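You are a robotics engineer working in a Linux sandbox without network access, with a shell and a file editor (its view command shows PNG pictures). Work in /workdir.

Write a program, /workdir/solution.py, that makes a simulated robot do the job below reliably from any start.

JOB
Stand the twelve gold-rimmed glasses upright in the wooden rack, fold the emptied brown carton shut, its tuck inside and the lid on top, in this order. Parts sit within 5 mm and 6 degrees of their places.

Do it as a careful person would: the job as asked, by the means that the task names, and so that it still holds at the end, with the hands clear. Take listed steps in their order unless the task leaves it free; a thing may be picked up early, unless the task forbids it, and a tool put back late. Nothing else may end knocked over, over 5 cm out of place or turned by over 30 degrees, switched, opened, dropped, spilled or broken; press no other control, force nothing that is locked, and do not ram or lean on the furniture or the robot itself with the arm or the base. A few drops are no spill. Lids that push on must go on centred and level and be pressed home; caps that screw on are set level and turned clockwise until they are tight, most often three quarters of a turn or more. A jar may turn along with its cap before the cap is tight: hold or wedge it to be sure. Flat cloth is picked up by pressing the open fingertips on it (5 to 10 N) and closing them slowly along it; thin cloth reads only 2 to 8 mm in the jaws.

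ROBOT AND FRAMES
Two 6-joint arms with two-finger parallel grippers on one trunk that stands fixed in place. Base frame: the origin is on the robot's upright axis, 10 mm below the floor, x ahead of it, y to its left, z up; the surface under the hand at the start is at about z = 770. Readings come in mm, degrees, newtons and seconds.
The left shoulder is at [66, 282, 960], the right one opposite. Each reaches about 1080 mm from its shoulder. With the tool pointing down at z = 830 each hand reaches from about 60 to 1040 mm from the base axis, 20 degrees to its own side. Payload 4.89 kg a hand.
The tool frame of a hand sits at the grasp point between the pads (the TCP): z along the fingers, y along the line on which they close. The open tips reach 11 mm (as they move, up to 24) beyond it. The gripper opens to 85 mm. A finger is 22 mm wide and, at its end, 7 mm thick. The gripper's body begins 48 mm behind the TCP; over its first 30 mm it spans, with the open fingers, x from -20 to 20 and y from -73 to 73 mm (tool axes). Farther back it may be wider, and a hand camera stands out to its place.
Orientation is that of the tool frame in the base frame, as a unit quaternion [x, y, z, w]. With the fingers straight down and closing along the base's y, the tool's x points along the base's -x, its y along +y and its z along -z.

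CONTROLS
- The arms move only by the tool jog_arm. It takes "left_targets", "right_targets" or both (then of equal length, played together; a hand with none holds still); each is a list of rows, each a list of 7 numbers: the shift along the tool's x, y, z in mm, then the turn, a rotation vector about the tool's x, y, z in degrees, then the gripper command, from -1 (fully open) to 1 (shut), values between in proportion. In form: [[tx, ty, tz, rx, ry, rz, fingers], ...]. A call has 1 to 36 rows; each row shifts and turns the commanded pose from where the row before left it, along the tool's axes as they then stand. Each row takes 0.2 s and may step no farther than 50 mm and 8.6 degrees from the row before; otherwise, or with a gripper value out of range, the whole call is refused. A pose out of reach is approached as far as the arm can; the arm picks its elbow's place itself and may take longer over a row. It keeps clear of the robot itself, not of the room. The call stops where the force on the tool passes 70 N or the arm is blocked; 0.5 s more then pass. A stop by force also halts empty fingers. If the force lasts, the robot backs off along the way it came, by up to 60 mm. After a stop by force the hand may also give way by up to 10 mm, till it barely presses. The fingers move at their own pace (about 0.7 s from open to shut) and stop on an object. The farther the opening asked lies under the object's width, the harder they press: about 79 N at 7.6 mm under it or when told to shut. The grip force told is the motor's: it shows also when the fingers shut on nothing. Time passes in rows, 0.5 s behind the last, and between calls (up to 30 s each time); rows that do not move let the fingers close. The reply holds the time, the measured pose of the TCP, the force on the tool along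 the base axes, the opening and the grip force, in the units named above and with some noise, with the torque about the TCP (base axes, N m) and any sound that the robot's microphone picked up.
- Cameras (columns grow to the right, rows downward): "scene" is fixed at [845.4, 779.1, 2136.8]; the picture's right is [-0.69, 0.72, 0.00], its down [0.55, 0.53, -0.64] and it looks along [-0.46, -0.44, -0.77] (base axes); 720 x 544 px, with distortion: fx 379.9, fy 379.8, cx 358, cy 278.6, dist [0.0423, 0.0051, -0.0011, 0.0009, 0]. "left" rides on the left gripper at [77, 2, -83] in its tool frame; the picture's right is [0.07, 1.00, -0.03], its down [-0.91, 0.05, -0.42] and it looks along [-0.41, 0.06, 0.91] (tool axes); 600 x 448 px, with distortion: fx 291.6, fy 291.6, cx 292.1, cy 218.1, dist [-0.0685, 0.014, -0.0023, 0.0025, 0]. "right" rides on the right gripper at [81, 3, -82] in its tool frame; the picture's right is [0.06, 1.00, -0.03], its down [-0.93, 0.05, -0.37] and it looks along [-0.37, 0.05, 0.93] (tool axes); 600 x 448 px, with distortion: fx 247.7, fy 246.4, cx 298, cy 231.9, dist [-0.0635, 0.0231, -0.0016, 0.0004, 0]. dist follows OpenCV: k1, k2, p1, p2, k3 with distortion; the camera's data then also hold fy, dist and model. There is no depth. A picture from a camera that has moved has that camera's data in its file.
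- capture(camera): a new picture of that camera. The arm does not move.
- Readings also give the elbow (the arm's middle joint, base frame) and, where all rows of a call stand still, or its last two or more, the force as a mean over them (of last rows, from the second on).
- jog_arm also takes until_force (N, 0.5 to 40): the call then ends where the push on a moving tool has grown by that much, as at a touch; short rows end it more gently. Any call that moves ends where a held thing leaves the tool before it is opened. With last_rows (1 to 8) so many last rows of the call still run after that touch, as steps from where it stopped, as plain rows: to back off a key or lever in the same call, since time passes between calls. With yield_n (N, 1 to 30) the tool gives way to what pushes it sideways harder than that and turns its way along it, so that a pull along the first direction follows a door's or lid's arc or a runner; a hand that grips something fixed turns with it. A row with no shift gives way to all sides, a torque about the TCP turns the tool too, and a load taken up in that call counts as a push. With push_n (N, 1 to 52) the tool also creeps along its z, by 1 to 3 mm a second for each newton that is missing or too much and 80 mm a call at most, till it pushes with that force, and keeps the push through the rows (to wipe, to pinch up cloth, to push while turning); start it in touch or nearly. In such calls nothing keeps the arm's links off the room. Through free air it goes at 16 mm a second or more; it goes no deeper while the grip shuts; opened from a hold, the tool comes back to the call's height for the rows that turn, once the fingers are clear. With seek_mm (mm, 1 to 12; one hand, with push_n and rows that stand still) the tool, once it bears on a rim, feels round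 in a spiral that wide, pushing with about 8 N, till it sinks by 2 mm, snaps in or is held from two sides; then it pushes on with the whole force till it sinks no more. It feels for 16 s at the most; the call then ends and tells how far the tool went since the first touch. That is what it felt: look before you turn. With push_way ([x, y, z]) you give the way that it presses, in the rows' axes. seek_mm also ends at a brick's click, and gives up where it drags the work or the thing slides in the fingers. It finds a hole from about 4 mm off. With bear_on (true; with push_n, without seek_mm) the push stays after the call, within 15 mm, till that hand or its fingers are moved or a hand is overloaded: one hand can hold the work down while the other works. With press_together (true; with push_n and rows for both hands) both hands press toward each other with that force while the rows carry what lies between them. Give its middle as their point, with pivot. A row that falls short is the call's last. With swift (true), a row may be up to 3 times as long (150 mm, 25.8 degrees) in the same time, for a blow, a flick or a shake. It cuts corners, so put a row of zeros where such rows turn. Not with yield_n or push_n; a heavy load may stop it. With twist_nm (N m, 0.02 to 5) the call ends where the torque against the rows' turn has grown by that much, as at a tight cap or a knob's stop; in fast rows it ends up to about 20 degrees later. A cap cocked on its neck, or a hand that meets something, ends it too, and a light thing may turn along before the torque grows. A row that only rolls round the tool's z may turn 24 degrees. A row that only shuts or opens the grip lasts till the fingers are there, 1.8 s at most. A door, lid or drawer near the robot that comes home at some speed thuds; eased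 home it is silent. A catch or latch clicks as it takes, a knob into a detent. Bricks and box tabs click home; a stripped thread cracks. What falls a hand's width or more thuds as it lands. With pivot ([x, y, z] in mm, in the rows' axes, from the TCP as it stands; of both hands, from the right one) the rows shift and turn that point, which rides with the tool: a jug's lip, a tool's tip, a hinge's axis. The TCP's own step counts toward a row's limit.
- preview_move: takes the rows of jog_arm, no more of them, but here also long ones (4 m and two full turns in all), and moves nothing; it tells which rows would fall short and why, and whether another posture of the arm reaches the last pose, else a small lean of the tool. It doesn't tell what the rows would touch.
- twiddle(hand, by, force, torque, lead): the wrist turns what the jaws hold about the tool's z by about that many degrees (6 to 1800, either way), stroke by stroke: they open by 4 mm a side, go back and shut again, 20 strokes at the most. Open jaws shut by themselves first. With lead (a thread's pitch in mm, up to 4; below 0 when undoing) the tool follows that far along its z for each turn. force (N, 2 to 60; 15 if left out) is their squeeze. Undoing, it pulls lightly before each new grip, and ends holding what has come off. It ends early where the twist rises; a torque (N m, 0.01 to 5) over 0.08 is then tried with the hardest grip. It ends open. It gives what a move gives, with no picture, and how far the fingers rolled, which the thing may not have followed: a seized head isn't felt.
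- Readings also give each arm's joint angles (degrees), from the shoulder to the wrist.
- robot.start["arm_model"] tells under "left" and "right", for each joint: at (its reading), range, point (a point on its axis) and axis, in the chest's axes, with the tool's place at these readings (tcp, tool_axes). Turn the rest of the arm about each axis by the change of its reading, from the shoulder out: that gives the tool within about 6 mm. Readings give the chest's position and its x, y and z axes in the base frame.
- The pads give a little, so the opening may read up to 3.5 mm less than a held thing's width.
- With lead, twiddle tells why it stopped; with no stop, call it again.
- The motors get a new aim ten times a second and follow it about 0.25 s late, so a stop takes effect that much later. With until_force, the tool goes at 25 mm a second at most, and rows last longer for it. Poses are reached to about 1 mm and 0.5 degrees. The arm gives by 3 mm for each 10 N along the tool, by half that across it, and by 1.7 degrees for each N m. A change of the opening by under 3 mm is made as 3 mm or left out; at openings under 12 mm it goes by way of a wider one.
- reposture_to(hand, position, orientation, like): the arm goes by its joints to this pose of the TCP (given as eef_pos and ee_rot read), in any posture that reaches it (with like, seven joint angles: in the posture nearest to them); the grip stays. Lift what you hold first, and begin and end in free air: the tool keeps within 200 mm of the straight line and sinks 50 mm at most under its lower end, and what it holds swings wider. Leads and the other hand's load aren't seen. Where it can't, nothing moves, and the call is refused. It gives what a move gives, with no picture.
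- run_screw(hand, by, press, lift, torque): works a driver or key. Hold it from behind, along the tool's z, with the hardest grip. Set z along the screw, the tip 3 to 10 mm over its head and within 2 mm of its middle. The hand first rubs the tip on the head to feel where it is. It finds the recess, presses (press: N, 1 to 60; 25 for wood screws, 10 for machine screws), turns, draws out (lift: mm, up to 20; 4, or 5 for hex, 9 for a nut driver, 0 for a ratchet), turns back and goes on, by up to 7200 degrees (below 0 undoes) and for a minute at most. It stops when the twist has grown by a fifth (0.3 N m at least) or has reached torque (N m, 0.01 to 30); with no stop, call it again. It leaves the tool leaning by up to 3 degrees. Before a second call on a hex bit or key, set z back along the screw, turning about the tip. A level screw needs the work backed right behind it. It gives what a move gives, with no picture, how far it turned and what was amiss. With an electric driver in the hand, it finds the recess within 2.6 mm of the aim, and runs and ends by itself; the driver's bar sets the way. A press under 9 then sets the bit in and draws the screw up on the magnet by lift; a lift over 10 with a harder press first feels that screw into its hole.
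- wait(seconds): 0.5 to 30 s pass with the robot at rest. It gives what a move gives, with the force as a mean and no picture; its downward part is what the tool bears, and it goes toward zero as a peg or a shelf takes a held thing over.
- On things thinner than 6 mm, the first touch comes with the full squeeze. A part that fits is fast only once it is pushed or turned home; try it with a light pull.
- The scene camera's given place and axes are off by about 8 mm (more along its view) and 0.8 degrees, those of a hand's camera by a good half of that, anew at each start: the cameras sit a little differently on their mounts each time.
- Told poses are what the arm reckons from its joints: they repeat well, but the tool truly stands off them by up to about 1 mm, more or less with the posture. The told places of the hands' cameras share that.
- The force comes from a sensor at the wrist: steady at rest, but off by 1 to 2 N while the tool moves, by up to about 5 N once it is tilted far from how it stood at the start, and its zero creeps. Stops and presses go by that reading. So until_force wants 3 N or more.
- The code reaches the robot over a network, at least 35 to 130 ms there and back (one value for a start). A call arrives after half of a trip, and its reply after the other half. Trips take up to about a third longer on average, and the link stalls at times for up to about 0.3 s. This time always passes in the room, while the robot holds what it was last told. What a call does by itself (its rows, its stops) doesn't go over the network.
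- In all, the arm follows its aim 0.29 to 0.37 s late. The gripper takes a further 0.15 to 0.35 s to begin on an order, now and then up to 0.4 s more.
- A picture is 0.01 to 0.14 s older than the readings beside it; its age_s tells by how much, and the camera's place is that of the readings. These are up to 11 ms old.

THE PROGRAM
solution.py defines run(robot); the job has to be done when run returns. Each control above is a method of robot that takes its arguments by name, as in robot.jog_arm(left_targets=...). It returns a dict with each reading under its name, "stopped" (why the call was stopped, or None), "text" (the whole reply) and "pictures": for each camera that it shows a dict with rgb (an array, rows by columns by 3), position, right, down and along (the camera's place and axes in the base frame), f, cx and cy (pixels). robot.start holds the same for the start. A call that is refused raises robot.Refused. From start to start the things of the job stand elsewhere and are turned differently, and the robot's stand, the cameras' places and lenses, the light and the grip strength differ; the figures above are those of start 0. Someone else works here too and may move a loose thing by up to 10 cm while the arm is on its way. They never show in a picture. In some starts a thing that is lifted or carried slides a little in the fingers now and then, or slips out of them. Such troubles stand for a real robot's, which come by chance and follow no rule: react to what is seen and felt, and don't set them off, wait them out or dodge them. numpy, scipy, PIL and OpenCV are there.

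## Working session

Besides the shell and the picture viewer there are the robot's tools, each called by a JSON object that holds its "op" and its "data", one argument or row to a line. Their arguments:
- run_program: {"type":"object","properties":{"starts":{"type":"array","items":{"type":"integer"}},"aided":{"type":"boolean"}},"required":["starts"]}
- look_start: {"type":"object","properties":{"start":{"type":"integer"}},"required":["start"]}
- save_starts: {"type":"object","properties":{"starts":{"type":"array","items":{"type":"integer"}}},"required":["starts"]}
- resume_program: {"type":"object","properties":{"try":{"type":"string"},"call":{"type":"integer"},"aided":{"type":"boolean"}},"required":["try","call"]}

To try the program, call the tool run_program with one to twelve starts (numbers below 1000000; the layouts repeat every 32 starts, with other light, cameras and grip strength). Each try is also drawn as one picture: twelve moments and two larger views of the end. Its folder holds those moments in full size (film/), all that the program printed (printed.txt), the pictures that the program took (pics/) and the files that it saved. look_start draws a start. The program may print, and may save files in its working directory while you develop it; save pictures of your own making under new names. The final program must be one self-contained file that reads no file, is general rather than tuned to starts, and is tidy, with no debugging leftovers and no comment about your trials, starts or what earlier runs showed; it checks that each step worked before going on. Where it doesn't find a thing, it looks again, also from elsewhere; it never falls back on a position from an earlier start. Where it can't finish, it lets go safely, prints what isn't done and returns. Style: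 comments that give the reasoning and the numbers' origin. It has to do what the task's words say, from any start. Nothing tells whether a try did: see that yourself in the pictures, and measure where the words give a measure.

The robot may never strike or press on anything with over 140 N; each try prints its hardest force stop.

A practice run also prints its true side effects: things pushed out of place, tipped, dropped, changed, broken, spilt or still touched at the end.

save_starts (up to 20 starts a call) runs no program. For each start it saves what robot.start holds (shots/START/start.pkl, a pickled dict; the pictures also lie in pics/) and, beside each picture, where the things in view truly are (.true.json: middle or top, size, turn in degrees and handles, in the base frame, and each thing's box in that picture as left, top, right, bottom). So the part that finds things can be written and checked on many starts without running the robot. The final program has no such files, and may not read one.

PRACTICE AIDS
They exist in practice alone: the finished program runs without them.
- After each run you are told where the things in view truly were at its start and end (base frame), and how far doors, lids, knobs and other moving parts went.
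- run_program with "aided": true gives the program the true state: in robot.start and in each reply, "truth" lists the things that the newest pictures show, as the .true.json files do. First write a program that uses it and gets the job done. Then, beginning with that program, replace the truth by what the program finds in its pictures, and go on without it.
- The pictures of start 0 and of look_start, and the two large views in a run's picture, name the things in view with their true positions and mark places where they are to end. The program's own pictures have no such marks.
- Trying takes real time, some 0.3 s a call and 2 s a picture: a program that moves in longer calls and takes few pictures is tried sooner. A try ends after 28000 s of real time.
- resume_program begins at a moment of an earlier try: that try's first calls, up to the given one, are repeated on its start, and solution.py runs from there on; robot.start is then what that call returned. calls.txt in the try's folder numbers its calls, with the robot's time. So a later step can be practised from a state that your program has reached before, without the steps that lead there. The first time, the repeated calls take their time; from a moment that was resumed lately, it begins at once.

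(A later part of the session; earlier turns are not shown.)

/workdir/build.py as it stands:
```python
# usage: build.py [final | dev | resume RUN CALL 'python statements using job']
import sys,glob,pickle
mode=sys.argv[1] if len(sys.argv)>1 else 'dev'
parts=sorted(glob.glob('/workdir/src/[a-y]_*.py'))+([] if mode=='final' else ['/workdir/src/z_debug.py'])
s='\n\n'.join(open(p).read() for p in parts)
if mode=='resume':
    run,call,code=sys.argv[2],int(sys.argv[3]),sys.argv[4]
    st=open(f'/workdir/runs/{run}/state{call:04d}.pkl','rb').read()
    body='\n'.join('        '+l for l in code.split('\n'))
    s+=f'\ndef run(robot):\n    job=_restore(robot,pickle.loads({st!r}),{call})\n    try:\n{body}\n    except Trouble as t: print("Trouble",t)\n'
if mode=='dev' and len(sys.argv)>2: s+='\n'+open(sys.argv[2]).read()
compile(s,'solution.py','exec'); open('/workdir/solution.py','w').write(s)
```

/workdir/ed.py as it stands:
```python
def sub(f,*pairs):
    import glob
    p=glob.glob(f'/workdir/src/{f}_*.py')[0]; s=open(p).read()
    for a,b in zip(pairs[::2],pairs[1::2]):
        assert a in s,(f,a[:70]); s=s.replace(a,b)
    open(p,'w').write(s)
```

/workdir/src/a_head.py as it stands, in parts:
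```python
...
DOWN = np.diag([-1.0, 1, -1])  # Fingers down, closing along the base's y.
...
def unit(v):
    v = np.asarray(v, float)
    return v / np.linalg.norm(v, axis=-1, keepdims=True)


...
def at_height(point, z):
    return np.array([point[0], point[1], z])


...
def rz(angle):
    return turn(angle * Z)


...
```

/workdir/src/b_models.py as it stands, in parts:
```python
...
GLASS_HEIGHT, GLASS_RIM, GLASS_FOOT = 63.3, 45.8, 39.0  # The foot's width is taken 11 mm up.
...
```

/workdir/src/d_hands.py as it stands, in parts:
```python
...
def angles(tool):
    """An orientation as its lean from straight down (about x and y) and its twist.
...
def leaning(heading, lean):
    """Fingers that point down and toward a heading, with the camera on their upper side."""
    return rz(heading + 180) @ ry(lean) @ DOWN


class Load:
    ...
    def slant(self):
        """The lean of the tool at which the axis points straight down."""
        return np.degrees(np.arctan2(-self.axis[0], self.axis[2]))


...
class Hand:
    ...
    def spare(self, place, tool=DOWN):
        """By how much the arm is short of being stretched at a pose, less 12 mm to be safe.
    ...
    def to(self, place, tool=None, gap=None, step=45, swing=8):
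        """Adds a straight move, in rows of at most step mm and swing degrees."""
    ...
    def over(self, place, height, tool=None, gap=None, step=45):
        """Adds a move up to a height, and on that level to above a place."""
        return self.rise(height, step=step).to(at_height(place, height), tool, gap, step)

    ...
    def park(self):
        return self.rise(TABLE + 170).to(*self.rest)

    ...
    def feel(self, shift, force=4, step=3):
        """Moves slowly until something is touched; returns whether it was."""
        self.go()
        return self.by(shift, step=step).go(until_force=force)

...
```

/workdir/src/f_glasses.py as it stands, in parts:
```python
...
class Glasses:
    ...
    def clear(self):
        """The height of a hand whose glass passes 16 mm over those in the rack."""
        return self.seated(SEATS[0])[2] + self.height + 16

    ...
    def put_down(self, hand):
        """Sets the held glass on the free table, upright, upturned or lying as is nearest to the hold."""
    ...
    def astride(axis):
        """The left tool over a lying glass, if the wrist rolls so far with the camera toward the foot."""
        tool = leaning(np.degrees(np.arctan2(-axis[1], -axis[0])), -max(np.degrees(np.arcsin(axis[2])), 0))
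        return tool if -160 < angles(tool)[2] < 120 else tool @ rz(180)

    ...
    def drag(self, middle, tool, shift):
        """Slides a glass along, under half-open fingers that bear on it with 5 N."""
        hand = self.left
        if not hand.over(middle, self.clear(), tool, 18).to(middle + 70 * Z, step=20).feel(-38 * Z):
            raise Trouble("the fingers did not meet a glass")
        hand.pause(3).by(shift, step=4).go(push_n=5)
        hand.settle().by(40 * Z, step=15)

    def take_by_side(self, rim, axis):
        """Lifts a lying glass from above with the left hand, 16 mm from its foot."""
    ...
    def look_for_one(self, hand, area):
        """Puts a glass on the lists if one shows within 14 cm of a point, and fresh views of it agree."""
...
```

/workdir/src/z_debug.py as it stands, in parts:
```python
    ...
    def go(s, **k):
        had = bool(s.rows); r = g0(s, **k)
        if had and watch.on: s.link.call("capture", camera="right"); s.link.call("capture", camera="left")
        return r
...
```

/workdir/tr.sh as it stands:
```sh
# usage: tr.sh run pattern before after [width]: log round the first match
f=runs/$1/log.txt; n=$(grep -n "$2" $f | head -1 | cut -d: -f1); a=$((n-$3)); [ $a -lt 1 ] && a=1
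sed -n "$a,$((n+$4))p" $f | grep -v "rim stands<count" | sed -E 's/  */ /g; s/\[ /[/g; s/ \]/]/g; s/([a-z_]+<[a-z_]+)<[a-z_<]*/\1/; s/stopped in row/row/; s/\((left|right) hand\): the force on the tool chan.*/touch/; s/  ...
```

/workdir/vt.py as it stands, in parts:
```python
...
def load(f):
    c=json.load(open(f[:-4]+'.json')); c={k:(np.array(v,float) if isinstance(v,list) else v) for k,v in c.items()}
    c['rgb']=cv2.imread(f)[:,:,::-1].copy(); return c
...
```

{"op": "resume_program", "data": {
  "try": "084_start83",
  "call": 250,
  "aided": true
}}

```text
start 83: the program ran to its end; ended at 658 s after 57 calls; force stops 0; side effects: none; picture: runs/093_start83/film.png
truly, at the start (base frame, mm): wooden glass rack middle [770.0, -158.0, 763.0], turned -77.0 degrees; gold-rimmed shot glass middle [903.0, 187.0, 786.0], turned -93.0 degrees; gold-rimmed shot glass middle [901.0, 139.0, 786.0], turned -93.0 degrees; gold-rimmed shot glass middle [898.0, 91.0, 786.0], turned -93.0 degrees; gold-rimmed shot glass middle [895.0, 43.0, 786.0], turned -93.0 degrees; gold-rimmed shot glass middle [854.0, 189.0, 786.0], turned -93.0 degrees; gold-rimmed shot glass middle [851.0, 141.0, 786.0], turned -93.0 degrees; gold-rimmed shot glass middle [849.0, 93.0, 786.0], turned -93.0 degrees; gold-rimmed shot glass middle [846.0, 45.0, 786.0], turned -93.0 degrees; gold-rimmed shot glass middle [804.0, 192.0, 786.0], turned -93.0 degrees; gold-rimmed shot glass middle [802.0, 144.0, 786.0], turned -93.0 degrees; gold-rimmed shot glass middle [799.0, 96.0, 786.0], turned -93.0 degrees; gold-rimmed shot glass middle [797.0, 48.0, 786.0], turned -93.0 degrees; brown carton middle [850.0, 117.0, 785.0], turned -93.0 degrees; kitchen scale tare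 button middle [732.0, 370.0, 773.0], slid to -0.0 (shut 0.0, open 2.0); kitchen scale middle [821.0, 420.0, 763.0], turned -94.0 degrees
truly, at the end (base frame, mm): wooden glass rack middle [751.0, -157.0, 763.0], turned -77.0 degrees; gold-rimmed shot glass middle [703.0, -198.0, 792.0], turned -91.0 degrees; gold-rimmed shot glass middle [863.0, 130.0, 786.0], turned -92.0 degrees; gold-rimmed shot glass middle [746.0, -130.0, 792.0], turned -91.0 degrees; gold-rimmed shot glass middle [860.0, 34.0, 786.0], turned -92.0 degrees; gold-rimmed shot glass middle [765.0, -172.0, 790.0], turned 30.0 degrees; gold-rimmed shot glass middle [789.0, -60.0, 792.0], turned -91.0 degrees; gold-rimmed shot glass middle [826.0, -229.0, 792.0], turned 64.0 degrees; gold-rimmed shot glass middle [689.0, -142.0, 792.0], turned -90.0 degrees; gold-rimmed shot glass middle [733.0, -72.0, 792.0], turned -91.0 degrees; gold-rimmed shot glass middle [814.0, -175.0, 792.0], turned 66.0 degrees; gold-rimmed shot glass middle [675.0, -86.0, 792.0], turned -91.0 degrees; gold-rimmed shot glass middle [800.0, -117.0, 792.0], turned 67.0 degrees; brown carton middle [812.0, 107.0, 785.0], turned -92.0 degrees; measuring jug middle [991.0, -195.0, 827.0], turned -134.0 degrees; brown carton front wall middle [706.0, 110.0, 756.0], turned to 90.0 degrees (shut 0.0, open 90.0)
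truly, parts that move: kitchen scale tare button slides from 0 (shut) to 2 (open) mm: -0 at the start, -0 to -0 on the way, -0 at the end; brown carton lid turns from 0 (shut) to 100 (open) degrees: 60 at the start, 60 to 60.3 on the way, 60.3 at the end; brown carton slotted tuck turns from 0 (shut) to 80 (open) degrees: 40 at the start, -0.5 to 40 on the way, 0.3 at the end; brown carton front wall turns from 0 (shut) to 90 (open) degrees: 90 at the start, 89.6 to 90 on the way, 90 at the end; brown carton top flap turns from 0 (shut) to 100 (open) degrees: 87 at the start, 87 to 91.1 on the way, 91.1 at the end; brown carton back wall turns from 0 (shut) to 90 (open) degrees: 40.1 at the start, 40.1 to 41.5 on the way, 41.5 at the end
Trouble a pose was out of reach
```

```bash
cd /workdir && ./tr.sh 093_start83 "== recover" 0 130 170 | grep -v "^ fit\|look_at" | head -50; python3 dv.py .66 3 093_start83 4 5 8
```

```text
== recover () after call 252
c253 l t528 free<free_hands [499.7 300.5 1040.] e [-0.3 -0.1 0.2] F [-0.2 -0.6 0.2] gap 51.1 
c254 l t529 free<free_hands [499.9 300.7 999.9] e [-0.1 0.7 -0.1] F [0.2 -0.4 0.4] gap 50.9 
c255 r t531 free<free_hands [748.2 -195. 954.3] e [-0.4 -0.8 -0.1] F [-0.6 -0.3 0.1] gap 51.6 
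c256 r t536 free<free_hands [419.4 -320.6 999.1] e [-0.6 -0.6 -0.9] F [-0.3 -0.1 0.] gap 51.6 
c261 r t546 count_racked<recover [420.6 -320.9 998.1] e [0.6 -0.9 -1.9] F [-0.3 -0.2 0.4] gap 51.6 
c264 l t552 recover [499. 300.1 1000.4] e [-1. 0.1 0.4] F [0.1 -1. 0.8] gap 50.9 
 glass n4 [646.8 186.9 777.1] [-92. 3.9 -39.] q0.44 true (224, 180)
 glass n8 [649. 187. 772.5] [-94.3 0.4 -33.3] q0.32 true (222, 180)
 glass n12 [653.5 190.1 769.9] [-99.6 -1.6 -8.4] q0.29 true (219, 180)
c289 l t613 recover [499.7 299.8 1000.6] e [-0.3 -0.2 0.6] F [0.9 -0.4 0.5] gap 0.0 
 glass n4 [765.3 -172.9 789.5] [50.5 66.9 54.5] q0.54 true (1, 58)
 glass n8 [765.4 -172.7 788.7] [49. 67.1 55.7] q0.55 true (1, 58)
c306 r t654 recover [420.5 -319.6 1000.] e [0.5 0.4 0.] F [-0.1 0.5 0.3] gap 0.0 
== rack_loose () after call 306
c307 l t658 feel<take_by_side [741.7 -159.4 902.4] e [2.4 49. 72.3] F [-0.1 -0.2 0.3] gap 59.2 REACH
!! TROUBLE rack_loose OutOfReach('a pose was out of reach')
```

```bash
cd /workdir && cat > /tmp/e.py <<'EOF'
from ed import sub
sub('d','''        self.rows, self.mount, self.load = [], np.zeros(6), None
''','''        self.sense = 1 if side == "left" else -1  # The arms mirror each other, and so do their twists.
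        self.rows, self.mount, self.load = [], np.zeros(6), None
''')
sub('f','''        sense = 1 if hand is self.left else -1
''','','rz(sense * twist)','rz(hand.sense * twist)',
"as the left tool's twist and lean; the right wrist rolls the other way.","as the left tool's twist and lean: up to 45 degrees off plumb.",
'''    def astride(axis):
        """The left tool over a lying glass, if the wrist rolls so far with the camera toward the foot."""''',
'''    def astride(hand, axis):
        """A tool square over a lying glass, with the camera toward its foot if the wrist rolls so far."""''',
'-160 < angles(tool)[2] < 120','-160 < hand.sense * angles(tool)[2] < 120',
'''    def drag(self, middle, tool, shift):''','''    def drag(self, middle, heading, shift):''',
'''        hand = self.left
        if not hand.over(middle''','''        hand, tool = self.left, self.astride(self.left, at_height(heading, 0))
        if not hand.over(middle''',
'self.drag(middle, self.astride(unit(at_height(shift if on_end else axis, 0))), shift)','self.drag(middle, shift if on_end else axis, shift)',
'''    def take_by_side(self, rim, axis):
        """Lifts a lying glass from above with the left hand, 16 mm from its foot."""
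        hand, tool, free = self.left, self.astride(axis), GLASS_RIM * self.size + 16
''','''    def take_by_side(self, hand, rim, axis):
        """Lifts a lying glass from above, 16 mm from its foot."""
        tool, free = self.astride(hand, axis), GLASS_RIM * self.size + 16
''','''            self.take_by_side(rim, axis)
            if self.left.load.slant() < 0:  # The camera would be in the right hand's way.
                self.look_for_one(self.left, self.put_down(self.left)[0])
                return
''','''            tool = self.astride(self.left, axis)
            hand = self.left if self.left.spare(middle - 130 * tool[:, 2], tool) > 15 else self.right
            self.take_by_side(hand, rim, axis)
            if hand is self.right or hand.load.slant() < 0:  # The camera would be in the right hand's way.
                self.look_for_one(hand, self.put_down(hand)[0])
                hand.park().go()
                return
''')
EOF
PYTHONPATH=. python3 /tmp/e.py; python3 build.py resume 093_start83 306 'while job.glasses.loose: job.glasses.rack_loose()'
```

```text
(no output)
```

{"op": "resume_program", "data": {
  "try": "093_start83",
  "call": 306,
  "aided": true
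}}

```text
start 83: the program ran to its end; ended at 661 s after 4 calls; force stops 0; side effects: dozen glass20 is still touched; picture: runs/094_start83/film.png
truly, at the start (base frame, mm): wooden glass rack middle [770.0, -158.0, 763.0], turned -77.0 degrees; gold-rimmed shot glass middle [903.0, 187.0, 786.0], turned -93.0 degrees; gold-rimmed shot glass middle [901.0, 139.0, 786.0], turned -93.0 degrees; gold-rimmed shot glass middle [898.0, 91.0, 786.0], turned -93.0 degrees; gold-rimmed shot glass middle [895.0, 43.0, 786.0], turned -93.0 degrees; gold-rimmed shot glass middle [854.0, 189.0, 786.0], turned -93.0 degrees; gold-rimmed shot glass middle [851.0, 141.0, 786.0], turned -93.0 degrees; gold-rimmed shot glass middle [849.0, 93.0, 786.0], turned -93.0 degrees; gold-rimmed shot glass middle [846.0, 45.0, 786.0], turned -93.0 degrees; gold-rimmed shot glass middle [804.0, 192.0, 786.0], turned -93.0 degrees; gold-rimmed shot glass middle [802.0, 144.0, 786.0], turned -93.0 degrees; gold-rimmed shot glass middle [799.0, 96.0, 786.0], turned -93.0 degrees; gold-rimmed shot glass middle [797.0, 48.0, 786.0], turned -93.0 degrees; brown carton middle [850.0, 117.0, 785.0], turned -93.0 degrees; kitchen scale tare button middle [732.0, 370.0, 773.0], slid to -0.0 (shut 0.0, open 2.0); kitchen scale middle [821.0, 420.0, 763.0], turned -94.0 degrees
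truly, at the end (base frame, mm): wooden glass rack middle [751.0, -157.0, 763.0], turned -77.0 degrees; gold-rimmed shot glass middle [703.0, -201.0, 793.0], turned -95.0 degrees; gold-rimmed shot glass middle [863.0, 130.0, 786.0], turned -92.0 degrees; gold-rimmed shot glass middle [746.0, -130.0, 792.0], turned -91.0 degrees; gold-rimmed shot glass middle [860.0, 34.0, 786.0], turned -92.0 degrees; gold-rimmed shot glass middle [765.0, -172.0, 790.0], turned 30.0 degrees; gold-rimmed shot glass middle [789.0, -60.0, 792.0], turned -91.0 degrees; gold-rimmed shot glass middle [826.0, -229.0, 792.0], turned 64.0 degrees; gold-rimmed shot glass middle [689.0, -142.0, 792.0], turned -90.0 degrees; gold-rimmed shot glass middle [733.0, -73.0, 792.0], turned -91.0 degrees; gold-rimmed shot glass middle [814.0, -175.0, 792.0], turned 66.0 degrees; gold-rimmed shot glass middle [675.0, -86.0, 792.0], turned -91.0 degrees; gold-rimmed shot glass middle [800.0, -117.0, 792.0], turned 67.0 degrees; brown carton middle [812.0, 107.0, 785.0], turned -92.0 degrees; measuring jug middle [991.0, -195.0, 827.0], turned -134.0 degrees; round tray middle [731.0, -466.0, 766.0], turned -34.0 degrees
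truly, parts that move: kitchen scale tare button slides from 0 (shut) to 2 (open) mm: -0 at the start, -0 to -0 on the way, -0 at the end; brown carton slotted tuck turns from 0 (shut) to 80 (open) degrees: 0.3 at the start, 0.3 to 0.3 on the way, 0.3 at the end; brown carton lid turns from 0 (shut) to 100 (open) degrees: 60.3 at the start, 60.3 to 60.3 on the way, 60.3 at the end; brown carton back wall turns from 0 (shut) to 90 (open) degrees: 41.5 at the start, 41.5 to 41.5 on the way, 41.5 at the end; brown carton top flap turns from 0 (shut) to 100 (open) degrees: 91.1 at the start, 91.1 to 91.1 on the way, 91.1 at the end; brown carton front wall turns from 0 (shut) to 90 (open) degrees: 90 at the start, 90 to 90 on the way, 90 at the end
Trouble the fingers did not get round a lying glass
```

```bash
cd /workdir && ./tr.sh 094_start83 "== rack_loose" 0 130 150 | grep -v "^ fit\|look_at\|CAP" | head -50
```

```text
== rack_loose () after call 308
c309 r t660 feel<take_by_side [739.5 -204.6 840.9] e [0.2 3.8 10.8] F [2.9 7.9 22.8] gap 59.5 
c310 r t661 feel<take_by_side [740.7 -203.3 839.9] e [-15. -17.4 51.4] F [-0.5 0.7 5.1] gap 59.5 row 3 touch
!! TROUBLE rack_loose Trouble('the fingers did not get round a lying glass')
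```

```bash
cd /workdir && cat > /tmp/e.py <<'EOF'
from ed import sub
sub('f','''        """A tool square over a lying glass, with the camera toward its foot if the wrist rolls so far."""
        tool = leaning(np.degrees(np.arctan2(-axis[1], -axis[0])), -max(np.degrees(np.arcsin(axis[2])), 0))
''','''        """Fingers down and across a lying glass, with the camera toward its foot if the wrist rolls so far."""
        tool = rz(np.degrees(np.arctan2(axis[1], axis[0]))) @ DOWN
''','self.astride(self.left, at_height(heading, 0))','self.astride(self.left, heading)',
'''        place = rim - (self.height - 16) * axis - 9 * tool[:, 2]  # The tips end 6 mm over its ground.
        hand.over(place, max(self.clear(), place[2] + 60), tool, free).to(place - 50 * tool[:, 2])
        if hand.feel(50 * tool[:, 2], step=4) and''','''        place = rim - (self.height - 16) * axis + 9 * Z  # The tips end 6 mm over its ground.
        hand.over(place, max(self.clear(), place[2] + 75), tool, free).to(place + 75 * Z, step=20)
        if hand.feel(-75 * Z, step=4) and''',
'''            tool = self.astride(self.left, axis)
            hand = self.left if self.left.spare(middle - 130 * tool[:, 2], tool) > 15 else self.right
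''','''            hand = self.left if self.left.spare(middle + 130 * Z) > 15 else self.right
''')
EOF
PYTHONPATH=. python3 /tmp/e.py; python3 build.py resume 093_start83 306 'while job.glasses.loose: job.glasses.rack_loose()'
```

```text
(no output)
```

{"op": "resume_program", "data": {
  "try": "093_start83",
  "call": 306,
  "aided": true
}}

```text
start 83: the program ran to its end; ended at 841 s after 70 calls; force stops 0; side effects: none; picture: runs/095_start83/film.png
truly, at the start (base frame, mm): wooden glass rack middle [770.0, -158.0, 763.0], turned -77.0 degrees; gold-rimmed shot glass middle [903.0, 187.0, 786.0], turned -93.0 degrees; gold-rimmed shot glass middle [901.0, 139.0, 786.0], turned -93.0 degrees; gold-rimmed shot glass middle [898.0, 91.0, 786.0], turned -93.0 degrees; gold-rimmed shot glass middle [895.0, 43.0, 786.0], turned -93.0 degrees; gold-rimmed shot glass middle [854.0, 189.0, 786.0], turned -93.0 degrees; gold-rimmed shot glass middle [851.0, 141.0, 786.0], turned -93.0 degrees; gold-rimmed shot glass middle [849.0, 93.0, 786.0], turned -93.0 degrees; gold-rimmed shot glass middle [846.0, 45.0, 786.0], turned -93.0 degrees; gold-rimmed shot glass middle [804.0, 192.0, 786.0], turned -93.0 degrees; gold-rimmed shot glass middle [802.0, 144.0, 786.0], turned -93.0 degrees; gold-rimmed shot glass middle [799.0, 96.0, 786.0], turned -93.0 degrees; gold-rimmed shot glass middle [797.0, 48.0, 786.0], turned -93.0 degrees; brown carton middle [850.0, 117.0, 785.0], turned -93.0 degrees; kitchen scale tare button middle [732.0, 370.0, 773.0], slid to -0.0 (shut 0.0, open 2.0); kitchen scale middle [821.0, 420.0, 763.0], turned -94.0 degrees
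truly, at the end (base frame, mm): wooden glass rack middle [751.0, -157.0, 763.0], turned -77.0 degrees; gold-rimmed shot glass middle [702.0, -198.0, 792.0], turned -94.0 degrees; gold-rimmed shot glass middle [863.0, 130.0, 786.0], turned -92.0 degrees; gold-rimmed shot glass middle [746.0, -130.0, 792.0], turned -90.0 degrees; gold-rimmed shot glass middle [860.0, 34.0, 786.0], turned -92.0 degrees; gold-rimmed shot glass middle [757.0, -186.0, 792.0], turned 13.0 degrees; gold-rimmed shot glass middle [789.0, -60.0, 792.0], turned -91.0 degrees; gold-rimmed shot glass middle [826.0, -229.0, 792.0], turned 64.0 degrees; gold-rimmed shot glass middle [689.0, -142.0, 792.0], turned -90.0 degrees; gold-rimmed shot glass middle [733.0, -72.0, 792.0], turned -91.0 degrees; gold-rimmed shot glass middle [813.0, -174.0, 792.0], turned 66.0 degrees; gold-rimmed shot glass middle [675.0, -86.0, 792.0], turned -91.0 degrees; gold-rimmed shot glass middle [800.0, -117.0, 792.0], turned 67.0 degrees; brown carton middle [812.0, 107.0, 785.0], turned -92.0 degrees; brown carton slotted tuck middle [625.0, 113.0, 765.0], turned to 0.3 degrees (shut 0.0, open 80.0); kitchen scale tare button middle [732.0, 370.0, 773.0], slid to -0.0 (shut 0.0, open 2.0)
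truly, parts that move: kitchen scale tare button slides from 0 (shut) to 2 (open) mm: -0 at the start, -0 to -0 on the way, -0 at the end; brown carton slotted tuck turns from 0 (shut) to 80 (open) degrees: 0.3 at the start, 0.3 to 0.3 on the way, 0.3 at the end; brown carton top flap turns from 0 (shut) to 100 (open) degrees: 91.1 at the start, 91.1 to 91.1 on the way, 91.1 at the end
```

```bash
cd /workdir && ./tr.sh 095_start83 "== rack_loose" 0 130 150 | grep -v "^ fit\|look_at\|CAP" | head -50
```

```text
== rack_loose () after call 308
c309 r t660 feel<take_by_side [758.2 -181.4 865.7] e [-0.5 0.5 0.7] F [0. -0.1 0.2] gap 59.2 
c310 r t664 feel<take_by_side [757.7 -181.1 794.7] e [-1. 0.8 4.7] F [0. -0.1 1.] gap 59.2 row 19 touch
c311 r t667 grip<take_by_side [757.3 -181.1 797.] e [-0.4 0. 0.3] F [-0.1 -0.1 -0.2] gap 37.6 
c312 r t671 feel<put_down [634.5 -247.7 841.6] e [-0.3 0.2 -0.3] F [0.1 0.1 -1.1] gap 37.6 
c313 r t675 feel<put_down [634.5 -247.9 788.1] e [-0.3 0. 30.8] F [0.4 0.4 -1.5] gap 37.6 row 16 touch
c314 r t677 grip<release [635.4 -248.5 788.3] e [0.9 -0.6 0.2] F [0.1 0.2 -0.7] gap 59.2 
 glass n4 [638.2 -239.4 771.9] [-21.8 96.5 14.5] q0.94 true (2, 86)
 glass n8 [638.3 -240.1 773.4] [-21.7 97. 10.9] q0.90 true (1, 86)
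c331 r t717 rack_loose [420. -320.5 998.8] e [0. -0.5 -1.2] F [-0.2 0.2 0.1] gap 0.0 
== rack_loose () after call 331
c332 r t724 feel<take_by_side [641.6 -253.4 856.5] e [0.4 0.1 0.6] F [0. -0.1 0.2] gap 59.2 
c333 r t729 feel<take_by_side [641.5 -253.4 784.5] e [0.3 0.1 3.6] F [0. 0.1 0.6] gap 59.2 row 19 touch
c334 r t731 grip<take_by_side [641.8 -253.6 786.5] e [0.3 -0.2 0.] F [0.1 0. 0.6] gap 38.4 
c335 r t734 feel<put_down [636.3 -255.2 843.2] e [-0.1 -0.1 0.1] F [-0.4 0.2 -0.3] gap 38.4 
c336 r t738 feel<put_down [636.8 -255.2 790.5] e [0.4 -0.1 31.9] F [0.1 0.1 -0.4] gap 38.4 row 16 touch
c337 r t740 grip<release [636.8 -255.1 791.] e [0. 0.1 0.5] F [-0.2 0.1 0.1] gap 59.5 
 glass n4 [620.6 -245.4 773.6] [-26.8 96.1 6.3] q0.89 true (2, 86)
 glass n8 [620.7 -245. 774.2] [-27.6 95.9 6.8] q0.88 true (1, 86)
c354 r t783 rack_loose [420.1 -321.2 999.4] e [0.1 -1.2 -0.6] F [0. 0.2 0.5] gap 0.0 
== rack_loose () after call 354
c355 l t788 feel<take_by_side [624.6 -258.3 856.6] e [0.1 -0.1 -0.6] F [0.2 -0.3 1.2] gap 59.2 
c356 l t792 feel<take_by_side [625.4 -257.3 782.3] e [0.9 0.9 0.1] F [0. -0.4 0.6] gap 59.2 
c357 l t794 grip<take_by_side [624.9 -258. 782.6] e [0.4 0.2 0.4] F [0.1 0. 0.9] gap 37.2 
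c358 l t802 arrive<hand_over [592.8 32.3 870.9] e [0.7 0.8 6.4] F [0. 0.1 0.6] gap 36.4 
c359 l t804 arrive<hand_over [593. 31.2 863.7] e [0.9 -0.3 -0.8] F [0.2 -0.7 0.2] gap 36.4 
c360 r t807 look<hand_over [593.3 -66.2 882.9] e [0. 0.4 -0.5] F [-1.8 -3.1 1.5] gap 60.4 
 rim hand_over<turn_into_rack at [593.3 -12.2 858.] off [0.3 -2.4 -8.4] tilt [-0.8 -0.2 -2.4] q0.93
c362 r t810 grip<hand_over [593.2 -20.1 852.] e [-0.1 -0.9 0.2] F [-3.8 -5. 2.1] gap 40.8 
c363 l t812 grip<release [592.6 30.3 863.7] e [-0.4 -0.9 0.] F [0.2 -0.8 0.3] gap 59.2 
c364 l t815 hand_over<turn_into_rack [500.9 300.6 999.9] e [0.9 0.6 -0.1] F [0.1 -0.2 0.7] gap 59.2 
c365 r t822 look<approach [757.1 -188.2 903.4] e [0.1 -0.6 1.3] F [-0.4 -0.7 0.5] gap 40.8 
c367 r t824 feel<stand_in_rack [756.5 -187.1 903.2] e [-0.4 0.1 -0.2] F [-0.4 -0.4 -0.1] gap 40.8 
c368 r t827 feel<stand_in_rack [756.1 -187.7 843.6] e [-0.8 -0.5 0.] F [-0.5 -0.6 0.1] gap 40.8 
c369 r t828 feel<stand_in_rack [756.9 -186.8 843.3] e [0. 0.4 -0.3] F [-0.5 -0.6 -0.1] gap 40.8 
c370 r t830 feel<stand_in_rack [757.5 -187.3 831.9] e [0.6 -0.1 15.3] F [-0.2 -0.3 0.7] gap 40.8 row 7 touch
c371 r t831 feel<stand_in_rack [754.8 -183.8 843.8] e [-0.4 -0.2 -0.1] F [-0.3 -0.8 -0.3] gap 40.8 
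c372 r t833 feel<stand_in_rack [756.1 -183.2 828.3] e [0.9 0.4 11.7] F [0.3 -0.3 0.6] gap 40.8 row 9 touch
c373 r t834 grip<release [754.9 -183.4 828.4] e [-1.2 -0.2 0.1] F [-0.4 -1. 0.4] gap 51.6 
c374 r t836 look<stand_in_rack [754.8 -183.4 913.1] e [-1.3 -0.2 -0.2] F [-0.7 -0.7 0.3] gap 51.6 
 rim stands<stand_in_rack at [757.9 -185.6 821.1] off [-0.9 -1.1 0.] q1.00
c376 r t841 turn_into_rack<rack_loose [419.7 -320.2 999.9] e [-0.3 -0.2 -0.1] F [0. 0. 0.] gap 51.6 
```

```bash
cd /workdir && ls && wc -l src/* && cat build.py && cat src/a_head.py src/b_models.py
```

```text
build.py
dev.py
dv.py
e1.py
e10.py
e11.py
e12.py
e13.py
e14.py
e15.py
e16.py
e17.py
e18.py
e19.py
e2.py
e20.py
e21.py
e22.py
e23.py
e24.py
e25.py
e26.py
e27.py
e28.py
e29.py
e3.py
e30.py
e31.py
e32.py
e33.py
e34.py
e35.py
e36.py
e37.py
e38.py
e39.py
e4.py
e40.py
e5.py
e6.py
e7.py
e8.py
e8b.py
e9.py
ed.py
fallback0.py
gl.sh
hd.py
hp.py
kin.py
l2.sh
lg.sh
lib.py
mc.py
off.py
p1.txt
pics
pre.py
runs
shots
solution.py
src
src_070
src_084
src_old
st.py
start0
summ.py
t1.py
t10.py
t11.py
t12.py
t13.py
t14.py
t15.py
t16.py
t17.py
t18.py
t19.py
t2.py
t20.py
t21.py
t3.py
t30.py
t31.py
t32.py
t33.py
t34.py
t35.py
t36.py
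t37.py
t38.py
t39.py
t4.py
t40.py
t41.py
t42.py
t43.py
t44.py
t45.py
t46.py
t5.py
t6.py
t7.py
t8.py
t9.py
tl.sh
tr.sh
up.py
v
vt.py
x1.py
x2.py
   79 src/a_head.py
   97 src/b_models.py
  281 src/c_vision.py
  197 src/d_hands.py
  104 src/e_scene.py
  315 src/f_glasses.py
  136 src/g_carton.py
  251 src/h_job.py
   72 src/z_debug.py
 1532 total
# usage: build.py [final | dev | resume RUN CALL 'python statements using job']
import sys,glob,pickle
mode=sys.argv[1] if len(sys.argv)>1 else 'dev'
parts=sorted(glob.glob('/workdir/src/[a-y]_*.py'))+([] if mode=='final' else ['/workdir/src/z_debug.py'])
s='\n\n'.join(open(p).read() for p in parts)
if mode=='resume':
    run,call,code=sys.argv[2],int(sys.argv[3]),sys.argv[4]
    st=open(f'/workdir/runs/{run}/state{call:04d}.pkl','rb').read()
    body='\n'.join('        '+l for l in code.split('\n'))
    s+=f'\ndef run(robot):\n    job=_restore(robot,pickle.loads({st!r}),{call})\n    try:\n{body}\n    except Trouble as t: print("Trouble",t)\n'
if mode=='dev' and len(sys.argv)>2: s+='\n'+open(sys.argv[2]).read()
compile(s,'solution.py','exec'); open('/workdir/solution.py','w').write(s)
"""Stands twelve shot glasses from their carton in the rack, then folds the carton shut.

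1. The hand cameras find rack and carton by their outlines; several views give their size, the
   table's height and how each camera sits on its mount.
2. The left hand racks the upright glasses, holding them from inside. It hands the upturned ones
   to the right hand, which turns them over.
3. Both hands fold the carton: front wall and flap with the tuck inside, then the lid on top.
4. The card has no catch and springs open when let go, so the rack is stood on the lid as a weight.

Units are mm, degrees and newtons. A thing's own axes are u (away from the robot), v (to the left)
and w (up from what it stands on). Its measures are those at size 1, taken from camera views and by
touch; the size that is found, the same for all three kinds of things, scales them.
"""
import contextlib
import copy
import itertools
import re

import cv2
import numpy as np
from scipy import fft
from scipy.ndimage import gaussian_filter1d
from scipy.optimize import least_squares
from scipy.spatial.distance import cdist
from scipy.spatial.transform import Rotation

X, Y, Z = np.eye(3)
DOWN = np.diag([-1.0, 1, -1])  # Fingers down, closing along the base's y.
TABLE = 770  # As told, to within 2 cm: it only starts the search.


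class Trouble(Exception):
    """A step has not worked."""


class OutOfReach(Trouble):
    """The arm has fallen short of a pose."""


def unit(v):
    v = np.asarray(v, float)
    return v / np.linalg.norm(v, axis=-1, keepdims=True)


def apart(a, b):
    """The distance between two points, seen from above."""
    return np.hypot(a[0] - b[0], a[1] - b[1])


def at_height(point, z):
    return np.array([point[0], point[1], z])


def turn(vector):
    return Rotation.from_rotvec(vector, degrees=True).as_matrix()


def rx(angle):
    return turn(angle * X)


def ry(angle):
    return turn(angle * Y)


def rz(angle):
    return turn(angle * Z)


def around(count, axis=Z):
    """Points on the unit circle round an axis."""
    first = unit(np.cross(axis, [0.8, 0.36, 0.48]))  # Any direction along which no axis lies.
    a = np.linspace(0, 2 * np.pi, count, endpoint=False)[:, None]
    return np.cos(a) * first + np.sin(a) * np.cross(axis, first)


def tip(gap):
    """How far the fingertips reach past the TCP: 11 mm open, 24 mm shut, on 57.5 mm links."""
    return np.sqrt(57.5**2 - (gap / 2 - 5.5) ** 2) - 33
# ---------------------------------------------------------------------------------- the things

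SEATS = list(itertools.product(range(3), range(4)))  # Row and column of a cell or a pocket.
GLASS_HEIGHT, GLASS_RIM, GLASS_FOOT = 63.3, 45.8, 39.0  # The foot's width is taken 11 mm up.
RACK_HALF, RACK_TOP, POCKET_DEPTH = (96.6, 127.5), 18.0, 10.0
CARTON_HALF, CARTON_TOP, CELL_WIDTH = (81.5, 103.6), 65.3, 51.3
FRONT_WALL, FLAP, BACK_WALL, LID = 66.0, 53.0, 68.0, 124.0  # From crease to crease.
FLAP_TOP, LID_TOP = 69.0, 71.0  # Heights when shut.


def pocket(seat):
    """The middle of a pocket's mouth, in the rack's axes."""
    return np.array([61.8 * (seat[0] - 1), 61.8 * (seat[1] - 1.5), RACK_TOP])


def cell(seat):
    """The top of a glass in a cell, in the carton's axes; it is level with the dividers."""
    return np.array([52.8 * (seat[0] - 1), CELL_WIDTH * (seat[1] - 1.5), CARTON_TOP])


def glass_outline():
    """Points on the foot's edge, the rim and both sides of a glass seen along y, and short strokes along them."""
    foot, rim = np.array([18.5, 0, -31]), np.array([22.7, 0, 31])
    circles = np.array([rz(angle) @ end for end in (foot, rim) for angle in range(15, 360, 30)])
    side, rise = np.linspace(foot, rim, 9)[1::2], np.tile((rim - foot) / 4, (4, 1))
    return (np.vstack([circles, side, side @ rz(180)]),
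            np.vstack([np.radians(30) * np.cross(Z, circles), rise, rise @ rz(180)]))


GLASS_POINTS, GLASS_STROKES = glass_outline()
# What an edge, a gold line and a step to bluer count for on the foot, the rim and the two sides.
GLASS_CUES = np.repeat(np.float32([[1, 0, 0], [1, 2, 0], [1, 0, 1.2], [1, 0, -1.2]]), [12, 12, 4, 4], 0)


def stroke(start, end, height):
    """Points 5 mm apart on a level line, and their normals, to the left of it."""
    a, b = np.array([*start, height], float), np.array([*end, height], float)
    points = np.linspace(a, b, int(np.linalg.norm(b - a) / 5) + 1)[1:-1]
    return points, np.tile(np.cross(Z, unit(b - a)), (len(points), 1))


class Thing:
    """Something that stands level and is known by the outline of its top."""

    def __init__(self, place, yaw, size):
        self.place, self.yaw, self.size = np.array(place, float), yaw, size

    def at(self, local):
        return self.place + self.size * np.asarray(local, float) @ rz(self.yaw).T

    def local(self, point):
        return (point - self.place) @ rz(self.yaw) / self.size

    def corners(self):
        return self.at([[i * self.half[0], j * self.half[1], 0] for i in (-1, 1) for j in (-1, 1)])

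    def covers(self, points):
        return np.all(np.abs(self.local(points)[..., :2]) < self.half, -1)

    def edges(self):
        return self.at(self.points), self.normals @ rz(self.yaw).T


def rectangle(half, height):
    """Four strokes with their normals inward."""
    corners = np.array([(-1, -1), (1, -1), (1, 1), (-1, 1)]) * half
    return [stroke(corners[k - 1], corners[k], height) for k in range(4)]


def rack_outline():
    """The board's edge and the pockets' mouths; the normals point to the paler side, the board."""
    mouths = [(pocket(seat) + 21.1 * around(20), around(20)) for seat in SEATS]
    return map(np.vstack, zip(*rectangle(RACK_HALF, RACK_TOP), *mouths))


def carton_outline():
    """The pale cut edges of walls and dividers. Rows 0 and 1 have no divider between them."""
    parts = [stroke((-79, CELL_WIDTH * k), (79, CELL_WIDTH * k), CARTON_TOP) for k in range(-2, 3)]
    for u, columns in ((-79, (0, 2, 3)), (26, (0, 1, 2, 3)), (78.6, (0, 1, 3))):
        parts += [stroke((u, CELL_WIDTH * (j - 2)), (u, CELL_WIDTH * (j - 1)), CARTON_TOP) for j in columns]
    return map(np.vstack, zip(*parts))


class Rack(Thing):
    name, half, top, ridged = "rack", RACK_HALF, RACK_TOP, False
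    points, normals = rack_outline()


class Carton(Thing):
    name, half, top, ridged = "carton", CARTON_HALF, CARTON_TOP, True
    points, normals = carton_outline()


class ShutCarton(Thing):
    name, half, top, ridged = "shut carton", CARTON_HALF, (FLAP_TOP + LID_TOP) / 2, False
    points, normals = map(np.vstack, zip(*rectangle(half, top)))
    front = normals[:, 0] > 0.5
```

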